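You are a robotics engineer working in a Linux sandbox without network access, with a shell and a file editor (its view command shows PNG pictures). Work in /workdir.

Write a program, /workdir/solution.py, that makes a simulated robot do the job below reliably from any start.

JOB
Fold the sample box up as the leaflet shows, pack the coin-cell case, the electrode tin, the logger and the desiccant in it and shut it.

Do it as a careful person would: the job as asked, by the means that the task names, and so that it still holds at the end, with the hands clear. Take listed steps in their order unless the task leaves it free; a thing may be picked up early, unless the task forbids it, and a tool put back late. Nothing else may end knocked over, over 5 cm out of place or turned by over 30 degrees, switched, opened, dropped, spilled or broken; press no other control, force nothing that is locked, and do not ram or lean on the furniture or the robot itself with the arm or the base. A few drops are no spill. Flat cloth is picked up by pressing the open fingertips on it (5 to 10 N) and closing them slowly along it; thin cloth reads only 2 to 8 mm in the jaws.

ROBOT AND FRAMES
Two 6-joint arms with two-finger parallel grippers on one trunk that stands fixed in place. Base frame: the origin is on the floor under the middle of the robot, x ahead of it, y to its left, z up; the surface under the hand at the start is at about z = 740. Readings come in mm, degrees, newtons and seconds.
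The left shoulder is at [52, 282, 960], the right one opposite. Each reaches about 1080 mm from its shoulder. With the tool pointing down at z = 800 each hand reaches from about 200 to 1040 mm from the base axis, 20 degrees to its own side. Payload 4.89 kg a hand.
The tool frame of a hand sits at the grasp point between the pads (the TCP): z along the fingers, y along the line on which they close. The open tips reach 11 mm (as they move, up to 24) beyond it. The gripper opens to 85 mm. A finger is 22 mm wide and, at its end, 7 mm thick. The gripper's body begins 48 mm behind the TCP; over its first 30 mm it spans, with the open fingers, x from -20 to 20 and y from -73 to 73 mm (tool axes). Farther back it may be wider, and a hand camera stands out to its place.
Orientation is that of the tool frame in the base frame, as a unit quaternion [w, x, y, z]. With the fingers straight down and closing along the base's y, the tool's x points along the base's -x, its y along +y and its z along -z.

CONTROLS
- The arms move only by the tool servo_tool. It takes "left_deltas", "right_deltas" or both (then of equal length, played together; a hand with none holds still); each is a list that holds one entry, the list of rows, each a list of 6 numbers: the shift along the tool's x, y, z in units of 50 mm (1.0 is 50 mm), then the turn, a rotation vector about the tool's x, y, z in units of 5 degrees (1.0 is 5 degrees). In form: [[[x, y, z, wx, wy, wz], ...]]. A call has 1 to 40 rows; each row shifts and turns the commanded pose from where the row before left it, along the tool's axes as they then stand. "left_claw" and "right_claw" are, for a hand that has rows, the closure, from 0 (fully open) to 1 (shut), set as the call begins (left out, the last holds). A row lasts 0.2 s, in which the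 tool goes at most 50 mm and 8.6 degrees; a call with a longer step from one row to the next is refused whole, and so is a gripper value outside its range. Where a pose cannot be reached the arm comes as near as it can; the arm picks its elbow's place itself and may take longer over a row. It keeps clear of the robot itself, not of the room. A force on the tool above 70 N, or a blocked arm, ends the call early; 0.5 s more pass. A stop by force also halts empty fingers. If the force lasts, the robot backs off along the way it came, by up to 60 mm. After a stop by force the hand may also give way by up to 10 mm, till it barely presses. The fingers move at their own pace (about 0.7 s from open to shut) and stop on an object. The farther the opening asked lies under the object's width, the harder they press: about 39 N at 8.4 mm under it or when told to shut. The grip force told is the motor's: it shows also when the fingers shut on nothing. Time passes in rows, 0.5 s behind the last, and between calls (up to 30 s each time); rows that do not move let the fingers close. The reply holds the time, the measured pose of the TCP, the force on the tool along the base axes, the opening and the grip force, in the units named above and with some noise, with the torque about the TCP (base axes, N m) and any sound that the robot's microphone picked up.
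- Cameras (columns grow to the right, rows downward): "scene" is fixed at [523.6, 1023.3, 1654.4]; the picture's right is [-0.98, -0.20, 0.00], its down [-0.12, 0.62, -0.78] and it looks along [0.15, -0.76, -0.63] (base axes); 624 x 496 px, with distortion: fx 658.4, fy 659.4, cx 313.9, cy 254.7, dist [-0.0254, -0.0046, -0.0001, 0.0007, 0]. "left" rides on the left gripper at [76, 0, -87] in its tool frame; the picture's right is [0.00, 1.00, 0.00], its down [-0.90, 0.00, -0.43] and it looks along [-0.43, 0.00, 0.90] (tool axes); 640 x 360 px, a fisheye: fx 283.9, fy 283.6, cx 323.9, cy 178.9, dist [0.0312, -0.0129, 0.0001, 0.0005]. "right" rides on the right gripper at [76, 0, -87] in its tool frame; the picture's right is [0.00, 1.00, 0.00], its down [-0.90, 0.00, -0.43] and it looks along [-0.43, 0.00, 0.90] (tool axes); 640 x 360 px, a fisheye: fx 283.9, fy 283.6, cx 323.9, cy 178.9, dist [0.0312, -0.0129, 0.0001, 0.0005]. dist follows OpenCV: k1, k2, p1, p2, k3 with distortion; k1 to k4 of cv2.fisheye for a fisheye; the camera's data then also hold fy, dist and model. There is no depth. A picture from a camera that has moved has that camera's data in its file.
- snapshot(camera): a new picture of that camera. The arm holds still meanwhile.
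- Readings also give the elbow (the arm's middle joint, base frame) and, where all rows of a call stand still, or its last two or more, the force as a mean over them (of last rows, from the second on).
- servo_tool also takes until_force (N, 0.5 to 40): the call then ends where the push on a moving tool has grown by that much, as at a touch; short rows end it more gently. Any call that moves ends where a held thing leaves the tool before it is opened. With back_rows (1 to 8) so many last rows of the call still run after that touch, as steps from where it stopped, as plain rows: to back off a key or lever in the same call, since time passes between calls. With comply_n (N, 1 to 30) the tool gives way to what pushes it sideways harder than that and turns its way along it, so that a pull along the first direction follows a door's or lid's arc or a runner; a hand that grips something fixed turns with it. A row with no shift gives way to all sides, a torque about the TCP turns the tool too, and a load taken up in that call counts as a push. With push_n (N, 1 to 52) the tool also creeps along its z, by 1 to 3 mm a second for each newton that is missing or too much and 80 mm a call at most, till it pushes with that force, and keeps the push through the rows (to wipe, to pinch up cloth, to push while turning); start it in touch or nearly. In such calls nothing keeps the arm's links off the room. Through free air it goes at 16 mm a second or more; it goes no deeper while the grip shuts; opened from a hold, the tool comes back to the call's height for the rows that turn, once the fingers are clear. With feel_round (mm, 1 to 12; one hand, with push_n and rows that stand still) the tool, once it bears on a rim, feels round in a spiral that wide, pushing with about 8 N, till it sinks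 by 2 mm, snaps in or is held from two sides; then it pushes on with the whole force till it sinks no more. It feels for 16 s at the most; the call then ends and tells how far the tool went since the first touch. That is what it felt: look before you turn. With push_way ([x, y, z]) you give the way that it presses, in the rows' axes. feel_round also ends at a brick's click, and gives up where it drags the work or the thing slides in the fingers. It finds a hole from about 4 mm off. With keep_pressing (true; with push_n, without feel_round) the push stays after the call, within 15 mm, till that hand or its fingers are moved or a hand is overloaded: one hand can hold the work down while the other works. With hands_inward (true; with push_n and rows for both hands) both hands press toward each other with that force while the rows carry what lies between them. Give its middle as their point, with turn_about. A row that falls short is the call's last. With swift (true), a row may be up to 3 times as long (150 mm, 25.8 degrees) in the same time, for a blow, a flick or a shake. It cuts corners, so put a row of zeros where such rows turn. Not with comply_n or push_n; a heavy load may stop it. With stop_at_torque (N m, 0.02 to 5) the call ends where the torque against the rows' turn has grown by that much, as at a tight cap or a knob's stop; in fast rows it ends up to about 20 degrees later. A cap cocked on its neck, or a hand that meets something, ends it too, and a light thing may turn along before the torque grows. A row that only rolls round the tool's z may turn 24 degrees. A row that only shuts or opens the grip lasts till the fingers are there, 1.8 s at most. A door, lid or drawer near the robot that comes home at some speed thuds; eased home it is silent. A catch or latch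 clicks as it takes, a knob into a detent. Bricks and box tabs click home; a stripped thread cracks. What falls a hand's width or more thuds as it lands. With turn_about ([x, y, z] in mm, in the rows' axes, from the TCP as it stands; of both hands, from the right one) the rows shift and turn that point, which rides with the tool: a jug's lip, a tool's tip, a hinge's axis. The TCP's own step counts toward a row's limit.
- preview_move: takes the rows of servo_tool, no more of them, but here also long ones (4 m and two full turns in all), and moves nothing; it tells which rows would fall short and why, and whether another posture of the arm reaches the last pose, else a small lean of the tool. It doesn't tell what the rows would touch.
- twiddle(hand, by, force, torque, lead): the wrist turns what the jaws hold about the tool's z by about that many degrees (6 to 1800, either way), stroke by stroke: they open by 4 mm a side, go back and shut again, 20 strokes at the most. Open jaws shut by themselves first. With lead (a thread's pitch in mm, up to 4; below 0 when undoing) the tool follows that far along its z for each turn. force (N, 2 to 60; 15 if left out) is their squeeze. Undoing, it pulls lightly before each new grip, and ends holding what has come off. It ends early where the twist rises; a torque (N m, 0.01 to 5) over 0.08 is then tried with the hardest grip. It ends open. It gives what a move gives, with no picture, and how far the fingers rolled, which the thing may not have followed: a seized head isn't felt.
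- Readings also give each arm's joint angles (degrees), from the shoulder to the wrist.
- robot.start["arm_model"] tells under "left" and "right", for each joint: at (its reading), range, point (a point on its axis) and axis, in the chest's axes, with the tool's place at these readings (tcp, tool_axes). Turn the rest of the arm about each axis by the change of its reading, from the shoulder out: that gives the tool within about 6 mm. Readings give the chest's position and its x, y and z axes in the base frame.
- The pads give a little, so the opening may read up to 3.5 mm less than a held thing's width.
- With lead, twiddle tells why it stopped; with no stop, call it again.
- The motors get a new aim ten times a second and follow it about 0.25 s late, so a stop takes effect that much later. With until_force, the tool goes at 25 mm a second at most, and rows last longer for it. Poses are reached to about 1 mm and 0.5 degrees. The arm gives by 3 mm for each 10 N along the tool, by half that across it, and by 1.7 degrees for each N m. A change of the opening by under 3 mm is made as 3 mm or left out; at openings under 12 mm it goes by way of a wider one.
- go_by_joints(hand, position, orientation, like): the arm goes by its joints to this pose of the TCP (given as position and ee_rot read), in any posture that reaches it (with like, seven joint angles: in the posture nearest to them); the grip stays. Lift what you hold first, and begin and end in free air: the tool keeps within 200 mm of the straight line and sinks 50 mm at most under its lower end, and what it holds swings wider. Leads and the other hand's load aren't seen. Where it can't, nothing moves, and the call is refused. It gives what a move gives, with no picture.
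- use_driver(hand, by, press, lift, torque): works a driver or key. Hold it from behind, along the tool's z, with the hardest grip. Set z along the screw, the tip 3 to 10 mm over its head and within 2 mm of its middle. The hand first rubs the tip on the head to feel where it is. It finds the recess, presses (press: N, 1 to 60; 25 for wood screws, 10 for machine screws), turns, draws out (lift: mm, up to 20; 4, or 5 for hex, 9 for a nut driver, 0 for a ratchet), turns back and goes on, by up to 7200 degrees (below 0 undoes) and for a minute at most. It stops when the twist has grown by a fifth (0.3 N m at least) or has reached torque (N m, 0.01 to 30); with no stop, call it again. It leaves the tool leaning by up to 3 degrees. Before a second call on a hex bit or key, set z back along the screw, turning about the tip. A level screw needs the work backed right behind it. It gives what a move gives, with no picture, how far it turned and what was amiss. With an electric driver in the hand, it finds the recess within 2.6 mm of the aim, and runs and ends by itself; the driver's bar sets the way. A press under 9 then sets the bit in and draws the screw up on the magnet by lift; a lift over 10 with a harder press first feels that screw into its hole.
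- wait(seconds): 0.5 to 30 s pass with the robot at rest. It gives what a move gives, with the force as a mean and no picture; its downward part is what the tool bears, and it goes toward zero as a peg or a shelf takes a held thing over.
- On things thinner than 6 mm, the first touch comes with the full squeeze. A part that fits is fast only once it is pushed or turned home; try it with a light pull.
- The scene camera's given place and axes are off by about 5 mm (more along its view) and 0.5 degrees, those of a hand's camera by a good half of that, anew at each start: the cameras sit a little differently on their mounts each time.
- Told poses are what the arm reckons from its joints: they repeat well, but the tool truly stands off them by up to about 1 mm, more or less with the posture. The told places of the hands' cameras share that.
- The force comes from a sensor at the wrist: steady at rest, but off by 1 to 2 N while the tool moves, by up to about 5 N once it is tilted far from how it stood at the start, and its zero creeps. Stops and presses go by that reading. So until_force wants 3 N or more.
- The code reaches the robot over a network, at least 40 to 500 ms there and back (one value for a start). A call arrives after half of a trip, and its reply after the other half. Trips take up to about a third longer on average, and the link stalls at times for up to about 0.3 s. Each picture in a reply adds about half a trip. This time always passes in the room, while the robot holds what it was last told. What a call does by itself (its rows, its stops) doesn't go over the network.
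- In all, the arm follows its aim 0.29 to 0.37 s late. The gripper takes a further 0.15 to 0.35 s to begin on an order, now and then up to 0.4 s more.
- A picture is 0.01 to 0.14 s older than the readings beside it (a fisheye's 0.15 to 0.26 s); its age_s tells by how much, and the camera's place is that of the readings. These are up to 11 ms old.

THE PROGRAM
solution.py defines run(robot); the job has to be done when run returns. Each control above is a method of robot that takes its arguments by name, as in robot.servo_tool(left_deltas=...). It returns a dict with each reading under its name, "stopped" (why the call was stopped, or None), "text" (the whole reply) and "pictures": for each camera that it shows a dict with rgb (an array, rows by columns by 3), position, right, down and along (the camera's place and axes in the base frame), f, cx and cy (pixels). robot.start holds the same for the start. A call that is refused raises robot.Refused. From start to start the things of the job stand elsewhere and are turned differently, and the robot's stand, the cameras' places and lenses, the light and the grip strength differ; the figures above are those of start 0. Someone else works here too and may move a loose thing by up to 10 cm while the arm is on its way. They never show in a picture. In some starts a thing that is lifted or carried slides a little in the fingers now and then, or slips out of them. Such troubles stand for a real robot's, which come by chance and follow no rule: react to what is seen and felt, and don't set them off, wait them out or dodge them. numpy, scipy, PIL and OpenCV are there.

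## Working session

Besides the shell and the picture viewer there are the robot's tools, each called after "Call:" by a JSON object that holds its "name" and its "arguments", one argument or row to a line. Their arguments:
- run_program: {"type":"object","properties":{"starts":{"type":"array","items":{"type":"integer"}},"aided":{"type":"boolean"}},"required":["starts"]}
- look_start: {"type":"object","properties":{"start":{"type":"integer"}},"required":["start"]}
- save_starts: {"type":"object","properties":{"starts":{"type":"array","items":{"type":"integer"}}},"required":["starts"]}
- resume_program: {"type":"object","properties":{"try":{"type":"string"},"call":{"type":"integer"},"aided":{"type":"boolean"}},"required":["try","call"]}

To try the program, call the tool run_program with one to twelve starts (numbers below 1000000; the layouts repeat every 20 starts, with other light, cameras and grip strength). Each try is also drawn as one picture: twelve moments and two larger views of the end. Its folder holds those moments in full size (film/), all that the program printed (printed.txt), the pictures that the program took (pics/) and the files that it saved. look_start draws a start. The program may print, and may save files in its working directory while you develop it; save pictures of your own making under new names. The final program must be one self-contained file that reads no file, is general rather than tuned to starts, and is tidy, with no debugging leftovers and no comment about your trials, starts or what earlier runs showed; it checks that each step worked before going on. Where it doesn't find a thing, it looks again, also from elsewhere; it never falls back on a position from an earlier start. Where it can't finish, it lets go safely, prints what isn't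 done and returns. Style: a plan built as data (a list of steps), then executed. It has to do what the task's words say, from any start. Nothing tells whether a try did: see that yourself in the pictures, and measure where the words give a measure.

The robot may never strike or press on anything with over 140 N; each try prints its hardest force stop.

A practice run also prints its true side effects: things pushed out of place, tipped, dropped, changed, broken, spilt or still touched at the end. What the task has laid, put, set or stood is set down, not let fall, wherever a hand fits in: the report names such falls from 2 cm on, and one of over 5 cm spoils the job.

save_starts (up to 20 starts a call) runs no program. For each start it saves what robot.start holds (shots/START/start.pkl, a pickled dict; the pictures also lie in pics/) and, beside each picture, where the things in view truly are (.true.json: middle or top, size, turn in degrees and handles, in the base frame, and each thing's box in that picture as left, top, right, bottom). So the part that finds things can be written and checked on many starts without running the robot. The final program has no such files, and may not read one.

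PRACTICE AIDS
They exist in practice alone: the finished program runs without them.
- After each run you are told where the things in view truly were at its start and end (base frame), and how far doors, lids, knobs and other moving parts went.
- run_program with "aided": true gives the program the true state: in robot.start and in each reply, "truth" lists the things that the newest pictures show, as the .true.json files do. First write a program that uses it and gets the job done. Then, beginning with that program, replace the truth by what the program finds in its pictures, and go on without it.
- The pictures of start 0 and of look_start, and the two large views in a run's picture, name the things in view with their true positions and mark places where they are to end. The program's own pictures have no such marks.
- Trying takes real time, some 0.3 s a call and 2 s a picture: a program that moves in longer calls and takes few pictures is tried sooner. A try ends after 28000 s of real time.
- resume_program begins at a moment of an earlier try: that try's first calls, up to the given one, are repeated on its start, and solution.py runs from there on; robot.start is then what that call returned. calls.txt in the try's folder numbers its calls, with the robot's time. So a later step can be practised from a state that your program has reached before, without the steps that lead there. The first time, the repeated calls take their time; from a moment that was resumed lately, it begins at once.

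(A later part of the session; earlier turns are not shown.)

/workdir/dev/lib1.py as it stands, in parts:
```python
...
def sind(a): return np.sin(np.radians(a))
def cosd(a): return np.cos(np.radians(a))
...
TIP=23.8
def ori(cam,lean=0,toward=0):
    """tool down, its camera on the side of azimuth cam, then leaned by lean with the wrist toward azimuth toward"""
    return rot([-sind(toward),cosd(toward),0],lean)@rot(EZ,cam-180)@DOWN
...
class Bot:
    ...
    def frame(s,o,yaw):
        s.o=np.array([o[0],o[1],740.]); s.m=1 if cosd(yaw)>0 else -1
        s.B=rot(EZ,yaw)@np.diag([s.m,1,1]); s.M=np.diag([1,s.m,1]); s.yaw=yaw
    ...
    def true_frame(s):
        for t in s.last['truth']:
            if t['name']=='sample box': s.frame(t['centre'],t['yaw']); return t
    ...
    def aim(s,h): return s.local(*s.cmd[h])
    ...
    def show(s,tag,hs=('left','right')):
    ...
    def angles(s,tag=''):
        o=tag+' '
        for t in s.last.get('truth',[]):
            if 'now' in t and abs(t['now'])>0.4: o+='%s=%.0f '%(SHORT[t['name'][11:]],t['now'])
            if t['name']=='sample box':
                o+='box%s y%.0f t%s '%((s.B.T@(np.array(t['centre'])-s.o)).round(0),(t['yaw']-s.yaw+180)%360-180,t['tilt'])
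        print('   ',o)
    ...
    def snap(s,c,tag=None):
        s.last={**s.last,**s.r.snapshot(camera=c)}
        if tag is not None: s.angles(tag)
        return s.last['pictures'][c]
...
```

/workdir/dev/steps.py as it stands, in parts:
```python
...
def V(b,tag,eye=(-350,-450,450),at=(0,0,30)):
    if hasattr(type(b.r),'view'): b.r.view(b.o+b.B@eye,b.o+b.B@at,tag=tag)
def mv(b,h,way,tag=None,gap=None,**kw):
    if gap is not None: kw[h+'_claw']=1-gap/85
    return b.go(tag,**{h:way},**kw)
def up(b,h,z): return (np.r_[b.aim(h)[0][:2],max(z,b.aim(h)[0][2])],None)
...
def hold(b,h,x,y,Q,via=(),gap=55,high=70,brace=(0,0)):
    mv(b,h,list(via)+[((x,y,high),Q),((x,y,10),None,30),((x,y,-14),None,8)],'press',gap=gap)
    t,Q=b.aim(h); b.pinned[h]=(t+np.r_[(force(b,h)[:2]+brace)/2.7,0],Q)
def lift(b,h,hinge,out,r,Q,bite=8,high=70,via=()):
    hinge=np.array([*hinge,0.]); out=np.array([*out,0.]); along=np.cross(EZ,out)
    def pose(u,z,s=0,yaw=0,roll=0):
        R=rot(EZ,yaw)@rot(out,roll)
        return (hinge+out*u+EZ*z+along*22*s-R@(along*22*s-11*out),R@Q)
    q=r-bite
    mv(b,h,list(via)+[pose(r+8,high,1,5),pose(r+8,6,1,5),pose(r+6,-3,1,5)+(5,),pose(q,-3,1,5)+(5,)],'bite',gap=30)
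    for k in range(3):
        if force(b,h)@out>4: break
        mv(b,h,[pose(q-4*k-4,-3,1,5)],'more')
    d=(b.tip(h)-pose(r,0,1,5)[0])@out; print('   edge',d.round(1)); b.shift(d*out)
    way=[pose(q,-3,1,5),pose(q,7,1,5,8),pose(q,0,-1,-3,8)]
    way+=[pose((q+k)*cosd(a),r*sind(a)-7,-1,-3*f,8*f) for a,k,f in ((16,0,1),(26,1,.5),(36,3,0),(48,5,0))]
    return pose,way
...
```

```bash
cd /workdir/dev; cat mock.py; cat runmock.py; cat cam.py; cat pr.sh
```

```text
"""Own rough model of the blank and two floating grippers, for checking paths."""
import numpy as np, mujoco, cv2
from scipy.spatial.transform import Rotation as Rot
T=2.8
def mirror(p): return [(-x,y) for x,y in p]
def rect(x0,x1,y0,y1): return [(x0,y0),(x1,y0),(x1,y1),(x0,y1)]
ear=[(87.5,87.5),(133,87.5),(133,126),(123,144.5),(87.5,144.5)]
wing=[(81.5,148.5),(92,153),(104,164),(114,180),(121.5,194),(121.5,286),(81.5,302)]
PANELS={ # name: parent, pivot, axis, length, polygons
 'right side':(None,(84,0),(0,-1,0),172,[rect(85.5,135,-86,86)]),
 'left side':(None,(-84,0),(0,1,0),172,[rect(-135,-85.5,-86,86)]),
 'right back ear':('right side',(110,85.8),(1,0,0),46,[ear]),
 'left back ear':('left side',(-110,85.8),(1,0,0),46,[mirror(ear)]),
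 'right front ear':('right side',(110,-85.8),(-1,0,0),46,[[(x,-y) for x,y in ear]]),
 'left front ear':('left side',(-110,-85.8),(-1,0,0),46,[[(-x,-y) for x,y in ear]]),
 'front wall':(None,(0,-89),(-1,0,0),168,[rect(-84,84,-140,-89)]),
 'wall top':('front wall',(0,-140),(-1,0,0),162,[rect(-81,81,-146.7,-140)]),
 'inner wall':('wall top',(0,-146.7),(-1,0,0),162,[[(-81,-146.7),(81,-146.7),(78,-195),(-78,-195)]]),
 'back wall':(None,(0,89),(1,0,0),168,[rect(-84,84,89,140.3)]),
 'lid':('back wall',(0,140.3),(1,0,0),160,[rect(-80,80,140.3,308.2)]),
 'lid flap':('lid',(0,308.2),(1,0,0),148,[[(-74,309.5),(74,309.5),(63,351),(-63,351)]]),
 'right lid wing':('lid',(79.6,224),(0,-1,0),154,[wing]),
 'left lid wing':('lid',(-79.6,224),(0,1,0),154,[mirror(wing)]),
}
ITEMS={'coin-cell case':(75,51,17),'electrode tin':(53,53,18),'logger':(66,34,16),'desiccant':(50,36,17)}
def tipz(gap): return np.interp(gap,[0,15,30,42,55,70,85],[23.8,23.8,23.2,22,20,16.3,11])
def build(box,items,mu):
    meshes=[]
    def geoms(name,polys,piv):
        s=''
        for i,p in enumerate(polys):
            v=[((x-piv[0])/1e3,(y-piv[1])/1e3,z/1e3) for x,y in p for z in (-T/2,T/2)]
            n=name.replace(' ','_')+str(i)
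            meshes.append('<mesh name="%s" vertex="%s"/>'%(n,' '.join('%g %g %g'%q for q in v)))
            s+='<geom type="mesh" mesh="%s" density="190" friction="0.4" rgba=".8 .6 .35 1"/>'%n
        return s
    def kids(par,pp):
        s=''
        for n,(p,piv,ax,L,polys) in PANELS.items():
            if p==par:
                s+='<body name="%s" pos="%g %g 0"><joint name="%s" axis="%g %g %g" armature="3e-5" damping="0.003" stiffness="1" range="-100 178"/>'%(n,(piv[0]-pp[0])/1e3,(piv[1]-pp[1])/1e3,n,*ax)+geoms(n,polys,piv)+kids(n,piv)+'</body>'
        return s
    b='<body name="box" pos="%g %g %g" euler="0 0 %g"><freejoint/><inertial pos="0 0 0" mass="0.03" diaginertia="1e-4 1e-4 2e-4"/>'%(box[0]/1e3,box[1]/1e3,.74+T/2e3,box[2])+geoms('base',[rect(-84,84,-89,89)],(0,0))+kids(None,(0,0))+'</body>'
    for n,(x,y,a) in items.items():
        s=np.array(ITEMS[n])/2e3
        g='type="cylinder" size="%g %g"'%(s[0],s[2]) if 'tin' in n else 'type="box" size="%g %g %g"'%tuple(s)
        b+='<body name="%s" pos="%g %g %g" euler="0 0 %g"><freejoint/><geom %s mass="0.03" friction="0.4" rgba=".2 .7 .3 1"/></body>'%(n,x/1e3,y/1e3,.74+s[2],a,g)
    for h,col in (('left','.3 .3 .6 1'),('right','.6 .25 .25 1')):
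        ct='contype="2" conaffinity="1" rgba="%s" mass="0"'%col
        b+='<body name="%s" gravcomp="1"><joint name="%s" type="free" stiffness="2700" damping="60"/><inertial pos="0 0 0" mass="1" diaginertia="1 1 1"/>'%(h,h)
        for n,t,sz,ps in (('palm','box',(18,24,16),(0,0,-65)),('body','box',(19,42,12),(0,0,-84)),('cyl','cylinder',(39,70),(0,0,-168)),('block','box',(12,18,19),(-44,0,-101)),('cam','box',(17,20,16),(79,0,-98))):
            b+='<geom name="%s_%s" type="%s" size="%s" pos="%s" friction="0.5" %s/>'%(h,n,t,' '.join('%g'%(v/1e3) for v in sz),' '.join('%g'%(v/1e3) for v in ps),ct)
        for sg in (1,-1):
            f='%s%d'%(h,sg)
            b+='<body name="%s" gravcomp="1"><joint name="%s" type="slide" axis="0 %d 0" damping="60" range="0 0.0426"/><joint name="%sz" type="slide" axis="0 0 1" stiffness="40000" damping="100"/><inertial pos="0 0 0" mass="0.2" diaginertia="1e-4 1e-4 1e-4"/>'%(f,f,sg,f)
            for n,sz,ps,fr in (('pad',(11,3.5,18.75),(0,3.5,-18.75),mu),('back',(10,3,17),(0,10,-23),.5),('kn',(13,13,5),(0,18,-48),.5),('link',(17,5,28),(0,45,-70),.5),('in',(18,5,28),(0,10,-75),.5)):
                b+='<geom name="%s_%s" type="box" size="%s" pos="%g %g %g" friction="%g" %s/>'%(f,n,' '.join('%g'%(v/1e3) for v in sz),ps[0]/1e3,sg*ps[1]/1e3,ps[2]/1e3,fr,ct)
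            b+='</body>'
        b+='</body>'
    eq=''.join('<joint joint1="%s1" joint2="%s-1" solref="0.004 1"/>'%(h,h) for h in ('left','right'))
    act=''.join('<position joint="%s%d" kp="9000" forcerange="-39 39"/>'%(h,s) for h in ('left','right') for s in (1,-1))
    ex='<exclude body1="front wall" body2="inner wall"/>'+''.join('<exclude body1="box" body2="%s"/>'%n for n in ())
    return '''<mujoco><option timestep="0.002" integrator="implicitfast" cone="elliptic" impratio="20" noslip_iterations="3"><flag midphase="disable"/></option>
<default><geom solref="0.004 1" solimp="0.97 0.995 0.001"/></default><asset>%s</asset>
<worldbody><geom name="table" type="plane" size="2 2 .1" pos="0 0 .74" friction="0.4" rgba=".4 .5 .6 1"/>%s</worldbody><equality>%s</equality><actuator>%s</actuator><contact>%s</contact></mujoco>'''%(''.join(meshes),b,eq,act,ex)
DOWN=np.array([[-1.,0,0],[0,1,0],[0,0,-1]])
class Refused(Exception): pass
class Robot:
    Refused=Refused
    def __init__(s,box=(535,-12,-0.5),items={},mu=0.55,fset=0.65,T0=1.25,pre={}):
        s.m=m=mujoco.MjModel.from_xml_string(build(box,items,mu)); s.d=d=mujoco.MjData(m)
        s.ga={h:m.joint(h+'1').qposadr[0] for h in ('left','right')}; s.drawn={}; s.items=items; m.geom_sameframe[:]=0; s.fset=fset
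        s.names=list(PANELS); s.jid=np.array([m.joint(n).id for n in s.names]); s.qa=m.jnt_qposadr[s.jid]
        s.Ty=np.array([PANELS[n][3] for n in s.names])*T0*1e-3
        s.mx=np.zeros(len(s.names)); s.rest=np.zeros(len(s.names)); s.latched=False
        s.cmd={'left':(np.array([600.,250,1000]),DOWN),'right':(np.array([600.,-250,1000]),DOWN)}
        s.gap={'left':85.,'right':85.}; s.want=dict(s.gap); s.hits={}; s.frames=[]; s.calls=0
        for h in s.cmd:
            s.aim(h,*s.cmd[h]); a=m.joint(h).qposadr[0]; d.qpos[a:a+7]=m.qpos_spring[a:a+7]
            for sg in (1,-1): d.joint('%s%d'%(h,sg)).qpos=0.0425; d.joint('%s%dz'%(h,sg)).qpos=0.011
        for n,(a,mx) in pre.items():
            i=s.names.index(n); d.qpos[s.qa[i]]=np.radians(a); s.rest[i]=a; s.mx[i]=mx
        s.hand={h:{g for g in range(m.ngeom) if (m.geom(g).name or '').startswith(h)} for h in s.cmd}
        s.tick(); s.start=s.reply(None)
    def aim(s,h,p,R):
        a=s.m.joint(h).qposadr[0]; q=Rot.from_matrix(R).as_quat(); s.m.qpos_spring[a:a+7]=np.r_[p/1e3,q[3],q[:3]]
    def tick(s,dt=0.01):
        m,d=s.m,s.d
        th=np.degrees(d.qpos[s.qa]); s.mx=np.maximum(s.mx,th)
        s.rest=np.maximum(s.rest,(s.fset-0.11)*np.maximum(s.mx-11,0))
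        s.rest+=np.maximum(s.fset*(th-11)-s.rest,0)*dt/3
        m.jnt_stiffness[s.jid]=s.Ty/np.radians(np.maximum(s.mx-s.rest,10)); m.qpos_spring[s.qa]=np.radians(s.rest)
        i=s.names.index('front wall')
        if not s.latched and th[i]>86 and th[i+1]+th[i+2]>176: s.latched=True; s.sound=True
        if s.latched: m.jnt_stiffness[s.jid[i:i+3]]=20; m.qpos_spring[s.qa[i:i+3]]=np.pi/2
        for k,h in enumerate(('left','right')):
            s.gap[h]+=np.clip(s.want[h]-s.gap[h],-120*dt,120*dt); d.ctrl[2*k:2*k+2]=s.gap[h]/2e3
            g=d.qpos[s.ga[h]]*2e3
            if abs(g-s.drawn.get(h,-9))<0.3: continue
            s.drawn[h]=g
            for sg in (1,-1):
                f='%s%d'%(h,sg); m.qpos_spring[m.joint(f+'z').qposadr[0]]=tipz(g)/1e3
                for n,a,b in (('link',(24,-50),(np.interp(g,[0,42,85],[56,62,63])-g/2,np.interp(g,[0,42,85],[-63,-75,-87])-tipz(g))),('in',(7,-47),(13-g/2,-80-tipz(g)))):
                    a,b=np.array(a,float),np.array(b,float); G=m.geom(f+'_'+n); c=(a+b)/2e3
                    G.pos[1:]=sg*c[0],c[1]; an=np.arctan2(b[0]-a[0],a[1]-b[1])*sg; G.quat[:]=np.cos(an/2),np.sin(an/2),0,0; G.size[2]=np.linalg.norm(b-a)/2e3
        held=max(s.force(h)[2] for h in s.cmd)>12
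        m.dof_armature[[0,1,5]]=(300,300,3) if held else 0
        if held: d.qvel[[0,1,5]]*=0.5
        mujoco.mj_step(m,d,int(round(dt*500)))
    def force(s,h):
        a=s.m.joint(h).qposadr[0]; v=s.m.joint(h).dofadr[0]
        return s.d.qfrc_constraint[v:v+3].copy()
    def note(s):
        f=np.zeros(6); G=s.d.contact.geom
        for i in np.nonzero((s.m.geom_contype[G]==2).any(1))[0]:
            c=s.d.contact[int(i)]; i=int(i)
            for a,b in ((c.geom1,c.geom2),(c.geom2,c.geom1)):
                n=s.m.geom(a).name
                if n.startswith(('left','right')):
                    mujoco.mj_contactForce(s.m,s.d,i,f)
                    k=n[0]+':'+n.split('_')[1]+'>'+(s.m.body(s.m.geom_bodyid[b]).name.replace('world','table'))
                    if f[0]>0.3: s.hits[k]=max(s.hits.get(k,0),f[0])
    def reply(s,stopped):
        d=s.d; r={'stopped':stopped,'time':round(d.time,1),'pictures':{}}
        for h in s.cmd:
            r[h+'_position']=list(d.body(h).xpos*1e3); r[h+'_ee_rot']=list(d.body(h).xquat); r[h+'_contact_force']=list(s.force(h)); r[h+'_finger_gap']=d.joint(h+'1').qpos[0]*2e3
            r[h+'_grip_force']=abs(d.actuator_force[0 if h=='left' else 2]); r[h+'_torque']=[0,0,0]
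        def yaw(b): R=b.xmat.reshape(3,3); return np.degrees(np.arctan2(R[1,0],R[0,0]))
        b=d.body('box'); r['truth']=[{'name':'sample box','centre':list(b.xpos*1e3),'yaw':yaw(b),'tilt':round(np.degrees(np.arccos(min(1,b.xmat[8]))))}]
        r['truth']+=[{'name':'sample box '+n,'now':np.degrees(d.qpos[a])} for n,a in zip(s.names,s.qa)]
        r['truth']+=[{'name':n,'centre':list(d.body(n).xpos*1e3),'yaw':yaw(d.body(n))} for n in s.items]
        r['text']='time\n'+' '.join('%s:%.0f'%kv for kv in s.hits.items() if ':pad>' not in kv[0] and ':back>' not in kv[0] or kv[1]>25); s.hits={}
        if getattr(s,'sound',0): r['text']+=' sound: click'; s.sound=False
        s.calls+=1
        return r
    def idle(s,t):
        for i in range(int(t*100)):
            s.tick()
            if i%10==0: s.note()
    def wait(s,seconds): s.idle(seconds); return s.reply(None)
    def snapshot(s,camera): s.idle(.1); r=s.reply(None); r['pictures'][camera]=None; return r
    def servo_tool(s,left_deltas=None,right_deltas=None,left_claw=None,right_claw=None,until_force=None,**kw):
        rows={h:v[0] for h,v in (('left',left_deltas),('right',right_deltas)) if v}
        for h,c in (('left',left_claw),('right',right_claw)):
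            if c is not None: s.want[h]=85*(1-c) if c<1 else -9
        f0={h:s.force(h) for h in rows}; stop=None
        for i in range(len(next(iter(rows.values())))):
            n=20; st={h:s.cmd[h] for h in rows}
            for h in rows:
                r=np.array(rows[h][i]); assert np.linalg.norm(r[:3])<=1.0001 and np.linalg.norm(r[3:])*5<=8.61 or np.linalg.norm(r[3:5])<1e-6 and abs(r[5])*5<=24 and np.linalg.norm(r[:3])<1e-6,r
                if until_force: n=max(n,int(np.linalg.norm(r[:3])*200))
            for k in range(1,n+1):
                for h in rows:
                    r=np.array(rows[h][i])*k/n; p,R=st[h]
                    s.cmd[h]=(p+R@r[:3]*50,R@Rot.from_rotvec(np.radians(r[3:]*5)).as_matrix()); s.aim(h,*s.cmd[h])
                s.tick()
                if k%5==0: s.note()
                for h in rows:
                    if until_force and np.any(rows[h][i]) and np.linalg.norm(s.force(h)-f0[h])>until_force: stop='stopped: the force on the tool changed by as much as was asked'
                    elif np.linalg.norm(s.force(h))>70 and k%5==0: stop='stopped: FORCE'
                    if stop: s.cmd[h]=(s.d.body(h).xpos*1e3,s.cmd[h][1]); s.aim(h,*s.cmd[h]); break
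                if stop: break
            if stop: break
        s.idle(0.9)
        return s.reply(stop)
    def view(s,eye,at,W=400,H=320,f=None,tag=''):
        eye,at=np.array(eye,float),np.array(at,float); z=at-eye; f=f or np.linalg.norm(z)*W/420; z/=np.linalg.norm(z); x=np.cross(z,[0,0,1]); x/=np.linalg.norm(x); y=np.cross(z,x)
        C=np.array([x,y,z]); zb=np.zeros((H,W)); gid=np.zeros((H,W),int); im=np.zeros((H,W,3))+[.4,.5,.6]; m,d=s.m,s.d
        u,v=np.meshgrid((np.arange(W)-W/2)/f,(np.arange(H)-H/2)/f)
        from scipy.spatial import ConvexHull
        for g in range(1,m.ngeom):
            t=m.geom_type[g]; sz=m.geom_size[g]
            if t==6: V=np.array([[a,b,c] for a in (-1,1) for b in (-1,1) for c in (-1,1)])*sz
            elif t==5: V=np.array([[sz[0]*np.cos(a),sz[0]*np.sin(a),c*sz[1]] for a in np.arange(12)*np.pi/6 for c in (-1,1)])
            else: k=m.geom_dataid[g]; V=m.mesh_vert[m.mesh_vertadr[k]:][:m.mesh_vertnum[k]].astype(float)
            P=((V@d.geom_xmat[g].reshape(3,3).T+d.geom_xpos[g])*1e3-eye)@C.T
            if P[:,2].min()<20: continue
            hull=ConvexHull(P); uv=np.round((P[:,:2]/P[:,2:]*f+[W/2,H/2])*16).astype(np.int32)
            for tri,e in zip(hull.simplices,hull.equations):
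                if e[3]<=0: continue
                mk=np.zeros((H,W),np.uint8); cv2.fillConvexPoly(mk,uv[tri],1,8,4); i=np.nonzero(mk)
                iz=np.minimum(-(e[0]*u[i]+e[1]*v[i]+e[2])/e[3],1/P[tri,2].min()); ok=iz>zb[i]; i=(i[0][ok],i[1][ok])
                zb[i]=iz[ok]; gid[i]=g; im[i]=m.geom_rgba[g][:3]*(0.5+0.5*abs((C.T@e[:3])@np.array([.3,.45,.84])))
        im[1:][gid[1:]!=gid[:-1]]*=.5; im[:,1:][gid[:,1:]!=gid[:,:-1]]*=.5
        im=(im*255).astype(np.uint8); cv2.putText(im,tag,(4,14),0,.45,(255,255,0),1); s.frames.append(im)
    def sheet(s,path,n=4):
        fr=s.frames+[s.frames[0]*0]*(-len(s.frames)%n)
        cv2.imwrite(path,np.vstack([np.hstack(fr[i:i+n]) for i in range(0,len(fr),n)])[...,::-1])
import sys,time,mock
src=''.join(open(f).read() for f in sys.argv[1:])
g={}; exec(compile(src,'sol','exec'),g)
t=time.time(); r=mock.Robot(**g.get('MOCK',{}))
try: g['run'](r)
finally:
    print('sim',round(r.d.time,1),'calls',r.calls,'real',round(time.time()-t,1))
    if r.frames: r.sheet('../pics/mock.png')
def project(pic,P):
    P=np.asarray(P,float); d=P-np.asarray(pic['position'])
    x,y,z=d@np.asarray(pic['right']),d@np.asarray(pic['down']),d@np.asarray(pic['along'])
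    k=pic['dist']
    if pic['model']=='fisheye':
        r=np.hypot(x,y)+1e-9; th=np.arctan2(r,z); t2=th*th
        s=th*(1+t2*(k[0]+t2*(k[1]+t2*(k[2]+t2*k[3]))))/r
        a,b=x*s,y*s
        bad=th>1.25
    else:
        bad=z<1; z=np.maximum(z,1); a,b=x/z,y/z; r2=a*a+b*b
        bad=bad|(r2>1.2)
        s=1+r2*(k[0]+r2*(k[1]+r2*k[4]))
        a,b=a*s+2*k[2]*a*b+k[3]*(r2+2*a*a), b*s+k[2]*(r2+2*b*b)+2*k[3]*a*b
    uv=np.stack([pic['f']*a+pic['cx'],pic['fy']*b+pic['cy']],-1)
    uv[bad]=-100
    return uv
def rectify(pic,o,u,v,ur,vr,res=0.5,interp=cv2.INTER_CUBIC):
    U,V=np.meshgrid(np.arange(ur[0],ur[1],res),np.arange(vr[0],vr[1],res))
    P=np.asarray(o)+U[...,None]*np.asarray(u)+V[...,None]*np.asarray(v)
    uv=project(pic,P).astype(np.float32)
    return cv2.remap(np.ascontiguousarray(pic['rgb']),uv[...,0],uv[...,1],interp)
def loadpic(path):
    from PIL import Image
    p=json.load(open(path[:-4]+'.json')); p['rgb']=np.array(Image.open(path).convert('RGB')); return p
def grid(im,ur,vr,res,st=50,full=False):
    im=im.copy(); H,W=im.shape[:2]
    ov=im.copy()
    for x in range(int(np.ceil(ur[0]/st))*st,ur[1],st):
        c=int((x-ur[0])/res); cv2.line(ov,(c,0),(c,H if full else 12),(255,255,0),1); cv2.putText(im,str(x),(c+2,24),0,0.4,(255,0,0),1)
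    for x in range(int(np.ceil(vr[0]/st))*st,vr[1],st):
        c=int((x-vr[0])/res); cv2.line(ov,(0,c),(W if full else 12,c),(255,255,0),1); cv2.putText(im,str(x),(2,c-2),0,0.4,(255,0,0),1)
    return cv2.addWeighted(im,0.7,ov,0.3,0)
cd /workdir; d=$(ls -d runs/* | tail -1); cut -c1-260 $d/printed.txt | sed 's/RS=90 //; s/LS=90 //; s/RFE=90 //; s/LFE=90 //; s/IW=90 //; s/WT=89 //; s/FW=89 //; s/stops so far.*//'
```

```bash
cd /workdir; ls runs; cat runs/029_start12/calls.txt | tail -60; cat runs/029_start12/printed.txt | tail -50
```

```text
002_start1
003_start1
004_start12
005_start12
006_start12
007_start12
008_start12
009_start12
010_start12
011_start12
012_start12
013_start12
014_start12
014_start4
015_start4
016_start4
017_start4
018_start12
019_start12
020_start12
021_start12
022_start12
023_start12
024_start12
025_start12
026_start12
027_start12
028_start12
029_start12
030_start12
58 170.1 s servo_tool
59 171.8 s servo_tool
60 171.9 s snapshot
61 173.3 s servo_tool
62 176.1 s servo_tool
63 179.2 s servo_tool
64 182.2 s servo_tool
65 183.9 s servo_tool
66 188.3 s servo_tool
67 190.1 s servo_tool
68 194.2 s servo_tool
69 197.2 s servo_tool
70 199.0 s servo_tool
71 205.3 s servo_tool
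72 207.1 s servo_tool
73 212.0 s servo_tool
74 212.1 s snapshot
75 214.4 s servo_tool
76 216.0 s servo_tool
77 219.9 s servo_tool
78 221.3 s servo_tool
79 224.7 s servo_tool
80 227.7 s servo_tool
81 231.8 s servo_tool
82 231.9 s snapshot
83 236.9 s servo_tool
84 238.8 s servo_tool
85 243.6 s servo_tool
86 246.8 s servo_tool
87 246.9 s snapshot
88 250.9 s servo_tool
89 252.9 s servo_tool
90 257.0 s servo_tool
91 260.0 s servo_tool
92 260.1 s snapshot
93 262.3 s servo_tool
94 266.9 s servo_tool
95 269.1 s servo_tool
96 276.1 s servo_tool
97 278.9 s servo_tool
98 279.0 s snapshot
99 283.6 s servo_tool
100 286.2 s servo_tool
101 291.3 s servo_tool
102 294.1 s servo_tool
103 294.2 s snapshot
104 297.8 s servo_tool
105 302.6 s servo_tool
106 306.8 s servo_tool
107 308.5 s servo_tool
108 309.7 s servo_tool
109 310.8 s servo_tool
110 311.8 s servo_tool
111 312.7 s servo_tool
112 313.7 s servo_tool
113 314.9 s servo_tool
114 315.8 s servo_tool
115 317.2 s servo_tool
116 318.6 s servo_tool
117 318.7 s snapshot
    open box box[-0.  1.  1.] y0 t0 FL=102 RS=89 WT=89 RBE=84 IW=90 RW=95 FW=89 LID=-0 LW=93 LBE=91 
at |r [ 166.5 -283.4    6.4] e[-3.5 -0.9  2.4] a0.6 F[ 0.6  0.2 -0.7]  stops so far: 1, the hardest at 70 N
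grip |r [ 166.5 -283.4    6.7] e[-3.5 -0.9  2.7] a0.5 F[ 0.1  0.1 -1.1]  stops so far: 1, the hardest at 70 N
51.2 33.4
set |r [-32.4  30.3   9.5] e[-3.4  0.3  3. ] a0.3 F[-1.8 -2.7  9.8]  stops so far: 1, the hardest at 70 N
free |r [-32.3  30.3 129.4] e[-3.3  0.3 -0.6] a0.6 F[ 0.2 -0.4 -1.4]  stops so far: 1, the hardest at 70 N
     box[0. 0. 1.] y0 t0 LBE=91 LS=90 WT=89 BW=31 RBE=84 FL=102 IW=90 RS=89 FW=89 LW=93 
[('coin-cell case', array([-31.,  30.,  11.])), ('electrode tin', array([  82., -268.,    9.])), ('logger', array([295., 305.,   8.])), ('desiccant', array([198., 210.,   8.]))]
at |r [  78.6 -269.1    5.9] e[-3.6 -1.1  1.9] a0.7 F[ 0.4 -0.1 -0.5]  stops so far: 1, the hardest at 70 N
grip |r [  78.6 -269.1    6. ] e[-3.6 -1.   2. ] a0.6 F[ 0.2 -0.5 -0.3]  stops so far: 1, the hardest at 70 N
52.9 33.1
set |r [38.1 29.9  9. ] e[-2.4 -0.1  2.5] a0.7 F[1.1 1.1 4.1]  stops so far: 1, the hardest at 70 N
free |r [ 36.9  30.4 129.4] e[-3.6  0.4 -0.6] a0.6 F[-0.3 -0.3 -1.2]  stops so far: 1, the hardest at 70 N
     box[0. 0. 1.] y0 t0 RS=89 RBE=84 WT=89 BW=31 LBE=91 FL=102 IW=90 LS=90 FW=89 RW=95 
[('coin-cell case', array([-31.,  30.,  11.])), ('electrode tin', array([41., 30., 12.])), ('logger', array([295., 305.,   8.])), ('desiccant', array([198., 210.,   8.]))]
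at |l [296.  305.6   2.7] e[ 0.6  0.8 -1.3] a0.4 F[ 0.1 -0.5  1.2]  stops so far: 1, the hardest at 70 N
grip |l [296.  305.5   2.8] F[-0.2 -0.5  1.2]  stops so far: 1, the hardest at 70 N
34.0 27.1
set |l [-29.1 -30.8   7.8] e[ 0.9 -0.8  1.3] a0.5 F[-0.3  0.1  0.2]  stops so far: 1, the hardest at 70 N
free |l [-28.8 -30.4 131.3] e[ 1.2 -0.4  1.3] a0.5 F[-0.5 -0.5 -0.4]  stops so far: 1, the hardest at 70 N
     box[0. 0. 1.] y0 t0 WT=89 IW=90 LFE=90 LS=90 FW=89 RS=89 LBE=91 RBE=84 BW=31 LW=93 
[('coin-cell case', array([-31.,  30.,  11.])), ('electrode tin', array([41., 30., 12.])), ('logger', array([-28., -31.,  11.])), ('desiccant', array([198., 210.,   8.]))]
at |l [198.4 209.7   3.4] F[ 0.2 -0.2  0.5]  stops so far: 1, the hardest at 70 N
grip |l [198.4 209.7   3.5] F[0.3 0.  0.8]  stops so far: 1, the hardest at 70 N
36.0 33.2
set |l [ 39.2 -29.8   7.5] e[1.2 0.2 1. ] a0.5 F[-0.3 -0.3 -0.2]  stops so far: 1, the hardest at 70 N
free |l [ 38.8 -29.4 131.2] e[0.8 0.6 1.2] a0.4 F[-0.2  0.8 -0.6]  stops so far: 1, the hardest at 70 N
     box[0. 0. 1.] y0 t0 WT=89 RS=89 IW=90 FW=89 LFE=90 RBE=84 LS=90 LBE=91 BW=31 RW=95 
[('coin-cell case', array([-31.,  30.,  11.])), ('electrode tin', array([41., 32., 12.])), ('logger', array([-28., -31.,  11.])), ('desiccant', array([ 39., -30.,  11.]))]
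hold |r [ -3.  -94.9  47.9] e[-3.   0.1  0.9] a0.5 F[ 0.2 -0.5  1.4]  stops so far: 1, the hardest at 70 N
up |l [  0.6 100.5 199.2] F[-0.4  0.3 -0.5]  stops so far: 1, the hardest at 70 N
     box[ 0. -6.  1.] y0 t0 WT=89 FL=102 FW=90 IW=90 LFE=90 LID=7 LW=93 RW=95 LS=90 RS=89 
lid 50 |l [  0.8  -3.3 142.6] F[0.1 0.2 0.2]  stops so far: 1, the hardest at 70 N
     box[ 0. -6.  1.] y0 t0 WT=89 FW=90 IW=90 FL=102 LID=47 LFE=90 RW=95 LW=93 LS=90 RS=89 
lid 65 |l [  1.1 -16.7 110.3] e[1.1 0.6 1.4] a0.4 F[0.3 0.  0.8]  stops so far: 1, the hardest at 70 N
     box[ 0. -6.  1.] y0 t0 WT=89 FW=90 IW=90 LID=62 FL=102 LFE=90 RW=95 LW=93 LS=90 RS=89 
lid 74 |l [  0.6 -15.6  88.5] F[-0.3 -0.4  1.3]  stops so far: 1, the hardest at 70 N
     box[ 0. -6.  1.] y0 t0 WT=89 FL=102 LID=72 FW=90 IW=90 LFE=90 RW=95 LW=93 LS=90 RS=89 
lid 78 |l [  0.6 -16.8  80.6] e[0.6 0.3 1.6] a0.4 F[-0.4 -0.3  1.8]  stops so far: 1, the hardest at 70 N
     box[ 0. -6.  1.] y0 t0 WT=89 FL=102 LID=76 FW=90 IW=90 LFE=90 LW=93 RW=95 LS=90 RS=89 
lid 82 |l [  0.7 -18.5  72.2] e[0.7 0.2 1.4] a0.4 F[-0.2 -0.5  1.9]  stops so far: 1, the hardest at 70 N
     box[ 0. -6.  1.] y0 t0 WT=89 FL=102 LID=80 FW=90 IW=90 LFE=90 RW=95 LW=93 LS=90 RS=89 
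lid 86 |l [  0.6 -19.5  63.9] e[0.6 0.1 1.4] a0.4 F[ 0.5 -0.8  0.8]  stops so far: 1, the hardest at 70 N
     box[ 0. -6.  1.] y0 t0 WT=89 LID=84 FL=102 FW=90 IW=90 LFE=90 LW=93 RW=95 LS=90 RS=89 
lid 90 |l [  1.5 -20.   55.5] e[ 1.5 -0.   1.4] a0.4 F[-0.9  0.7  1.2]  stops so far: 1, the hardest at 70 N
     box[ 0. -6.  1.] y0 t0 WT=89 LID=89 FL=102 FW=90 IW=90 LFE=90 RW=95 LW=93 RS=89 LS=90 
lid 92 |l [  1.2 -19.9  51.9] e[1.2 0.1 2. ] a0.4 F[ 0.2 -0.1  0.9]  stops so far: 1, the hardest at 70 N
     box[ 0. -6.  1.] y0 t0 WT=89 LID=91 FW=90 IW=90 FL=102 LFE=90 RW=95 LW=93 RS=89 LS=90 
     box[ 0. -6.  1.] y0 t0 FL=102 LID=60 LW=93 RW=95 WT=89 FW=89 IW=90 LFE=90 LS=90 RS=89 
    end box[ 0. -6.  1.] y0 t0 FL=102 LID=60 LW=93 RW=95 WT=89 FW=89 IW=90 LFE=90 LS=90 RS=89 
```

```bash
cd /workdir/dev; cat > steps3.py <<'EOF'
def tipback(g): return TIP-np.interp(g,[0,15,30,42,55,70,85],[23.8,23.8,23.2,22,20,16.3,11])
def flap(b):
    Q=ori(90)
    pose,way=lift(b,B,(0,308.2),(0,1),43,Q,high=90)
    P=lambda a,k=30:(np.array([0,308.2+k*cosd(a)+1.4*sind(a)+11,1.4+k*sind(a)-1.4*cosd(a)]),Q)
    mv(b,B,way+[(pose(10,26)[0],Q,12),P(110)+(12,)],'110'); b.angles()
    mv(b,B,[((0,335,30),Q,15),((0,365,42),Q,15),((0,375,70),Q)],gap=40); b.angles()
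def backwall(b,held=False):
    if not held: hold(b,F,0,-20,ori(-90,20,-90),via=[up(b,F,10)+(12,),up(b,F,100)],high=100,gap=60)
    E=((-600,150,300),(0,160,80))
    def ramp(a,lean,k,r=220.6,off=0):
        Q=ori(90,lean,90)
        return np.array([0,89+r*cosd(a)+off,1.4+r*sind(a)])+Q[:,0]*11+Q[:,2]*k,Q
    mv(b,B,[ramp(0,42,-40,off=30),ramp(0,42,-11,off=25),ramp(0,42,-11,off=5)],'under',gap=40); b.angles(); V(b,'under',*E)
    mv(b,B,[ramp(a,42,k) for a,k in ((3,-5),(6,3),(9,11),(13,20),(18,28))],'18'); b.angles(); V(b,'18',*E)
    way=[ramp(a,l,32) for a,l in ((24,42),(31,40),(40,36),(50,28),(60,20),(70,12),(80,4),(88,0),(94,0))]
    mv(b,B,way[:4],'50',turn=4.01); b.angles(); mv(b,B,way[4:]+way[-1:]*5,'up',turn=4.01); b.angles(); V(b,'up',*E)
    mv(b,B,[ramp(a,0,30) for a in (85,70,55,45)]+[((0,330,130),None),((0,330,260),None)],'away'); b.angles(); V(b,'away',*E)
def close(b,g=70,wall=-75):
    E=((-600,-100,250),(0,40,80))
    Q=ori(-90,15,-90)
    Wl=lambda y,z:(np.array([0,y,z])+Q[:,0]*11+Q[:,2]*tipback(50),Q)
    mv(b,F,[up(b,F,150),Wl(-110,150),Wl(-110,40),Wl(-91,40)+(10,)],'stop',gap=50); V(b,'stop',*E)
    def front(p,lean=40,k=7):
        Q=ori(180,lean,90)
        return np.array([0,p[0],p[1]])+(g/2+k)*np.array([0,cosd(lean),-sind(lean)])+Q[:,2]*tipback(g),Q
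    r=205
    arc=lambda a:front((89+r*cosd(a)+1.4*sind(a),1.4+r*sind(a)-1.4*cosd(a)))
    lid=lambda th,s:front((89-s*cosd(th)+1.4*sind(th),52.7+s*sind(th)+1.4*cosd(th)))
    def straddle(th,y=91):
        lean=th+np.degrees(np.arcsin((1.4-2*sind(th)+11*cosd(th))/g))
        return front((y,41.7),lean,-g)
    mv(b,B,[up(b,B,260),front((340,260)),front((340,95)),front((290,85))]+[arc(a) for a in (26,34,42,50,58,66,74,82,90)],'up',gap=g); b.angles(); V(b,'up',*E)
    mv(b,B,[lid(th,s) for th,s in ((80,140),(70,125),(60,110),(50,96))],'50'); b.angles(); V(b,'50',*E)
    mv(b,B,[lid(44,88)],'44'); b.angles(); V(b,'44',*E)
    mv(b,F,[Wl(-135,45),Wl(-135,58)],'back'); b.angles()
    mv(b,B,[lid(38,80)+(10,),straddle(30,93)+(8,),straddle(25)+(6,),straddle(21)],'21',turn=3); b.angles(); V(b,'21',*E)
    for y in (-100,-90,-82,wall):
        mv(b,F,[Wl(y,58)+(6,)],'wall'); b.angles(); V(b,'wall',*E)
    for th in (17,14,11,9):
        mv(b,B,[straddle(th)],'lid %d'%th,turn=2); b.show('',[F]); b.angles(); V(b,'lid %d'%th,*E)
    mv(b,F,[Wl(-90,60)+(8,),Wl(-130,80),Wl(-200,150)],'off'); b.angles()
    mv(b,B,[straddle(a) for a in (6,3,0,-2,-4)]+[straddle(-4)]*10,'home'); b.angles(); V(b,'home',*E)
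    t=b.aim(B)[0]
    mv(b,B,[(t+(0,3,8),None,3),(t+(0,10,20),None,8)]); b.angles()
    mv(b,B,[up(b,B,200)]); b.angles(); V(b,'end',*E)
EOF
cat > t13.py <<'EOF'
MOCK=dict(pre={'right side':(90,158),'left side':(90,158),'right front ear':(89,154),'left front ear':(89,154),'right back ear':(86,154),'left back ear':(86,154),'front wall':(90,90),'wall top':(90,90),'inner wall':(90,90),'right lid wing':(94,164),'left lid wing':(94,164)})
def run(robot):
    b=Bot(robot); b.frame([535.34,-11.9],-0.487); b.snap('right'); b.true_frame(); b.angles(); b.show('start')
    hold(b,F,0,212,ori(-90,21,-90),via=[up(b,F,100),((0,150,110),ori(-90,21,-90))],gap=46)
    flap(b); backwall(b)
    mv(b,F,[up(b,F,10)+(12,),up(b,F,120)],gap=70); b.true_frame()
    close(b)
EOF
python3 runmock.py lib1.py steps.py steps2.py steps3.py t13.py | sed 's/RS=.*IW=90//' | cut -c1-220
```

```text
     box[0. 0. 1.] y0 t0  RW=94 LW=94 
start |l [ 62.7 262.6 236.2] F[0. 0. 0.] |r [  67.1 -237.4  236.2] F[0. 0. 0.]  
press |r [  0.  213.4   3.7] e[ 0.   1.4 17.7] a0.0 F[ 0.   4.3 45.5]  
bite |l [ -1.2 362.5  -0.7] e[-0.2  6.5  2.3] a0.0 F[-0.5 17.4  6.9]  
   edge -1.5
110 |l [ -0.6 312.3  30.9] e[-0.6  2.1  0.9] a0.0 F[-2.6  5.4  2.9]  r:pad>lid:35
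     box[-1. -3.  1.] y-0 t0  FL=101 RW=94 LW=94 
     box[-2. -3.  1.] y-0 t0  FL=51 RW=94 LW=94 
press |r [ -0.  -19.8   1.2] e[-0.   0.2 15.2] a0.0 F[-0.   0.4 41.1]  
under |l [  0.  331.5   6.1] e[0.  1.3 3.9] a0.0 F[ 0.   3.6 10.4]  
     box[-2. -3.  1.] y-0 t0  FL=51 RW=94 LW=94 
18 |l [ -0.  290.4  41.8] e[-0.   2.1  0.4] a0.0 F[-0.   5.8  1.1]  
     box[-2. -3.  1.] y-0 t0  BW=2 LID=5 FL=122 RW=94 LW=94 
50 |l [ -0.  225.5 137. ] F[0. 0. 0.]  
     box[-2. -3.  1.] y-0 t0  FL=64 RW=94 LW=94 
up |l [ -0.   84.6 189.5] F[0. 0. 0.]  
     box[-2. -3.  1.] y-0 t0  FL=64 RW=94 LW=94 
away |l [  0. 330. 260.] F[0. 0. 0.]  
     box[-2. -3.  1.] y-0 t0  FL=64 RW=94 LW=94 
stop |r [  -0.  -100.8   34.2] F[0. 0. 0.]  
up |l [  0.  117.8 173.7] F[0. 0. 0.]  
     box[0. 0. 1.] y0 t0  FL=64 RW=94 LW=94 
50 |l [ 0.  55.7 94.4] F[0. 0. 0.]  
     box[0. 0. 1.] y0 t0  FL=64 RW=94 LW=94 
44 |l [ 0.  54.  82.1] F[0. 0. 0.]  
     box[0. 0. 1.] y0 t0  FL=64 RW=94 LW=94 
back |r [   0.  -144.8   52.2] F[0. 0. 0.]  
     box[0. 0. 1.] y0 t0  FL=64 RW=94 LW=94 
21 |l [ 0.  56.9 52.7] F[0. 0. 0.]  
     box[0. 0. 1.] y0 t0  FL=64 RW=94 LW=94 
wall |r [  -0.  -109.8   52.2] F[0. 0. 0.]  
     box[0. 0. 1.] y0 t0  FL=64 RW=94 LW=94 
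wall |r [ -0.  -99.8  52.2] F[0. 0. 0.]  
     box[0. 0. 1.] y0 t0  FL=64 RW=94 LW=94 
wall |r [  0.  -91.8  52.2] F[0. 0. 0.]  
     box[0. 0. 1.] y0 t0  FL=64 RW=94 LW=94 
wall |r [  0.  -84.8  52.2] F[0. 0. 0.]  
     box[0. 0. 1.] y0 t0  FL=64 RW=94 LW=94 
lid 17 |l [ 0.  56.3 50.5] F[0. 0. 0.]  
 |r [ -0.  -84.8  52.2] F[0. 0. 0.]  
     box[0. 0. 1.] y0 t0  FL=64 RW=94 LW=94 
lid 14 |l [ 0.  55.9 48.8] F[0. 0. 0.]  
 |r [ -0.  -84.8  52.2] F[0. 0. 0.]  
     box[0. 0. 1.] y0 t0  FL=64 RW=94 LW=94 
lid 11 |l [ 0.  55.6 47.1] F[0. 0. 0.]  
 |r [ -0.  -84.8  52.2] F[0. 0. 0.]  
     box[0. 0. 1.] y0 t0  FL=64 RW=94 LW=94 
lid 9 |l [-0.  55.5 45.9] F[0. 0. 0.]  
 |r [ -0.  -84.8  52.2] F[0. 0. 0.]  
     box[0. 0. 1.] y0 t0  FL=64 RW=94 LW=94 
off |r [   0.  -209.8  144.2] F[0. 0. 0.]  
     box[0. 0. 1.] y0 t0  FL=64 RW=94 LW=94 
home |l [ 0.  55.4 38.1] F[0. 0. 0.]  
     box[0. 0. 1.] y0 t0  FL=64 RW=94 LW=94 
     box[0. 0. 1.] y0 t0  FL=64 RW=94 LW=94 
     box[0. 0. 1.] y0 t0  FL=64 RW=94 LW=94 
sim 69.6 calls 31 real 9.3
```

```bash
cd /workdir/dev; python3 - <<'EOF'
s=open('steps3.py').read()
a=s.index('def backwall'); c=s.index('def close')
s=s[:a]+'''def backwall(b,held=False):
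    if not held: hold(b,F,0,-20,ori(-90,20,-90),via=[up(b,F,10)+(12,),up(b,F,100)],high=100,gap=60)
    Q=ori(90)
    pose,way=lift(b,B,(0,89),(0,1),220.6,Q,bite=5,high=70,clear=36)
    E=((-600,150,300),(0,160,80))
    way=way[:3]+[pose(216.6*cosd(5),220.6*sind(5)-7,-1,-3,8)]+[ramp(a,l,k,r) for a,l,k,r in ((7,8,7,217),(9,16,8,217.5),(11,24,9,218),(13,32,12,218),(16,40,18,218),(22,40,28,218),(30,40,34,218))]
    mv(b,B,way[:4],'5'); b.angles(); mv(b,B,way[4:],'30',turn=4.01,step=14); b.angles(); V(b,'30',*E)
    way=[ramp(a,l,34) for a,l in ((40,36),(50,28),(60,20),(70,12),(80,4),(88,0),(94,0))]
    mv(b,B,way[:2],'50',turn=4.01); b.angles(); mv(b,B,way[2:]+way[-1:]*5,'up',turn=4.01); b.angles(); V(b,'up',*E)
    mv(b,B,[ramp(a,0,30) for a in (85,70,55,45)]+[((0,330,130),None),((0,330,260),None)],'away'); b.angles(); V(b,'away',*E)
'''+s[c:]
open('steps3.py','w').write(s)
s=open('steps.py').read()
s=s.replace("bite=8,high=70,via=()):","bite=8,high=70,via=(),clear=8):").replace("[pose(r+8,high,1,5),pose(r+8,6,1,5),pose(r+6,-3,1,5)+(5,)","[pose(r+clear,high,1,5),pose(r+clear,6,1,5),pose(r+8,6,1,5)+(12,),pose(r+6,-3,1,5)+(5,)")
open('steps.py','w').write(s)
EOF
python3 runmock.py lib1.py steps.py steps2.py steps3.py t13.py | sed 's/RS=.*IW=90//' | cut -c1-220
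```

```text
     box[0. 0. 1.] y0 t0  RW=94 LW=94 
start |l [ 62.7 262.6 236.2] F[0. 0. 0.] |r [  67.1 -237.4  236.2] F[0. 0. 0.]  
press |r [  0.  213.4   3.7] e[ 0.   1.4 17.7] a0.0 F[ 0.   4.3 45.5]  
bite |l [ -1.2 362.5  -0.7] e[-0.2  6.4  2.3] a0.0 F[-0.8 16.4  3.1]  
   edge -1.6
110 |l [ -0.5 312.2  31.1] e[-0.5  2.   1. ] a0.0 F[-1.7  5.2  3.9]  r:pad>lid:33
     box[-0. -1.  3.] y-0 t0  BW=-1 LID=1 FL=103 RW=94 LW=94 
     box[-1. -1.  1.] y0 t0  FL=53 RW=94 LW=94 
press |r [ -0.  -19.8   1.2] e[-0.   0.2 15.2] a0.0 F[-0.   0.4 41.1]  
bite |l [ -1.  320.1   0.2] e[0.  2.6 3.2] a0.0 F[0.3 3.9 8.6]  l:kn>lid flap:6
more |l [ -0.8 319.8   0.2] e[0.2 6.3 3.2] a0.0 F[2.3 6.7 8.1]  l:pad>lid flap:35 l:kn>lid flap:8
   edge -2.7
5 |l [ -0.1 321.2  15.7] e[-0.9  4.3  0.4] a0.0 F[-2.5 11.5  1.1]  l:kn>lid flap:6 l:link>lid flap:9
     box[-1.  0.  1.] y0 t0  BW=1 LID=4 FL=91 RW=94 LW=94 
30 |l [  0.6 280.6  88.1] e[ 0.6 16.2 10.8] a0.0 F[-13.5  42.8  28.5]  l:kn>lid flap:3 l:in>lid flap:26
     box[-1. -2.  1.] y0 t0  LID=36 FL=17 RW=94 LW=94 
50 |l [  1.  227.7 139.2] e[1.  3.1 3.9] a0.0 F[ 2.6  8.4 10.7]  l:kn>lid flap:1 l:in>lid flap:23
     box[-1. -2.  1.] y0 t0  LID=61 FL=4 RW=94 LW=94 
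up |l [  0.1  85.  187.6] F[2.1 3.7 1.1]  r:pad>box:35 l:kn>lid flap:0 l:in>lid flap:8
     box[-1. -2.  1.] y-0 t0  BW=43 LID=65 FL=53 RW=94 LW=94 
away |l [  0. 330. 260.] F[0. 0. 0.]  r:pad>box:31
     box[-1. -3.  1.] y-0 t0  BW=16 LID=31 FL=53 RW=94 LW=94 
stop |r [  -0.  -100.8   34.2] F[0. 0. 0.]  
up |l [  0.  118.1 173.8] F[0.1 0.9 0.4]  
     box[-4.  5. 10.] y5 t6  BW=39 LID=61 FL=53 RW=94 LW=94 
50 |l [-0.3 56.3 95.8] e[-0.3  0.5  1.4] a0.0 F[-0.8  1.5  3.7]  
     box[-6.  1.  1.] y5 t0  BW=61 LID=77 FL=53 RW=123 LW=123 
44 |l [-0.4 55.8 85.7] e[-0.4  1.8  3.6] a0.0 F[-2.6  5.5 10.7]  
     box[-6. -1.  1.] y3 t0  BW=64 LID=76 FL=53 RW=124 LW=124 
back |r [   0.  -144.8   52.2] F[0. 0. 0.]  
     box[ -8. -14.   1.] y3 t0  BW=62 LID=74 FL=53 RW=121 LW=121 
21 |l [-1.1 57.6 56.1] e[-1.1  0.7  3.4] a0.0 F[-3.   1.8  9.3]  
     box[-17. -28.   1.] y3 t0  BW=63 LID=86 FL=53 RW=144 LW=144 
wall |r [  -0.2 -110.2   52.9] F[-0.4 -0.8  1.7]  
     box[-19. -29.   1.] y3 t0  BW=64 LID=85 FL=53 RW=143 LW=142 
wall |r [  -0.2 -101.5   53.6] e[-0.2 -1.6  1.4] a0.0 F[-0.6 -4.5  3.7]  r:link>lid flap:2
     box[-19. -29.   1.] y3 t0  BW=64 LID=84 FL=58 RW=140 LW=140 
wall |r [ -0.5 -93.9  51.5] e[-0.5 -2.  -0.7] a0.0 F[-1.4 -5.5 -2. ]  r:link>lid flap:5 r:in>lid flap:1
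     box[-19. -29.   1.] y3 t0  BW=63 LID=83 FL=70 RW=136 LW=136 
wall |r [ -0.8 -87.6  50.9] e[-0.8 -2.7 -1.3] a0.0 F[-2.1 -7.4 -3.5]  r:link>lid flap:6 r:in>lid flap:2
     box[-19. -30.   1.] y3 t0  BW=63 LID=82 FL=79 RW=133 LW=133 
lid 17 |l [-1.4 63.4 60.5] e[-1.4  7.1 10. ] a0.0 F[-3.8 19.1 27.1]  l:pad>lid:33 r:link>lid flap:8 r:in>lid flap:4
 |r [ -0.9 -88.7  50. ] e[-0.9 -3.9 -2.2] a0.0 F[ -2.4 -10.4  -6. ]  l:pad>lid:33 r:link>lid flap:8 r:in>lid flap:4
     box[-19. -30.   1.] y3 t0  BW=61 LID=84 FL=76 RW=135 LW=134 
lid 14 |l [-1.7 64.7 61. ] e[-1.7  8.8 12.2] a0.0 F[-4.6 23.7 33. ]  l:pad>lid:41 r:link>lid flap:9 r:in>lid flap:5
 |r [ -1.1 -89.6  49.3] e[-1.1 -4.8 -2.9] a0.0 F[ -3.  -12.9  -7.8]  l:pad>lid:41 r:link>lid flap:9 r:in>lid flap:5
     box[-19. -30.   1.] y3 t0  BW=60 LID=86 FL=74 RW=138 LW=137 
lid 11 |l [-2.  66.2 61.3] e[-2.  10.5 14.3] a0.0 F[-5.4 28.5 38.5]  l:pad>lid:48 r:link>lid flap:11 r:in>lid flap:7
 |r [ -1.3 -90.8  48.7] e[-1.3 -5.9 -3.5] a0.0 F[ -3.5 -16.   -9.4]  l:pad>lid:48 r:link>lid flap:11 r:in>lid flap:7
     box[-19. -30.   1.] y3 t0  BW=58 LID=88 FL=71 RW=141 LW=141 
lid 9 |l [-2.3 67.5 61.1] e[-2.3 12.  15.2] a0.0 F[-6.1 32.5 41. ]  l:pad>lid:55 r:link>lid flap:11 r:in>lid flap:9
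 |r [ -1.5 -91.5  48.5] e[-1.5 -6.6 -3.7] a0.0 F[ -4.1 -17.9  -9.9]  l:pad>lid:55 r:link>lid flap:11 r:in>lid flap:9
     box[-19. -30.   1.] y3 t0  BW=56 LID=91 FL=68 RW=144 LW=144 
off |r [  -0.  -209.8  144.2] F[0. 0. 0.]  l:pad>lid:51 r:link>lid flap:10 r:in>lid flap:9 r:pad>inner wall:41
     box[-20. -35.   1.] y2 t0  BW=58 LID=103 FL=53 RW=104 LW=104 
home |l [-0.5 55.5 39.5] F[-1.9  0.4  4.1]  
     box[-26. -39.   1.] y1 t0  BW=52 LID=121 FL=53 RW=96 LW=96 
     box[-28. -41.   1.] y1 t0  BW=47 LID=105 FL=53 RW=107 LW=107 
     box[-34. -99.   1.] y-3 t0  BW=33 LID=68 FL=53 RW=94 LW=94 
sim 75.2 calls 33 real 12.8
```

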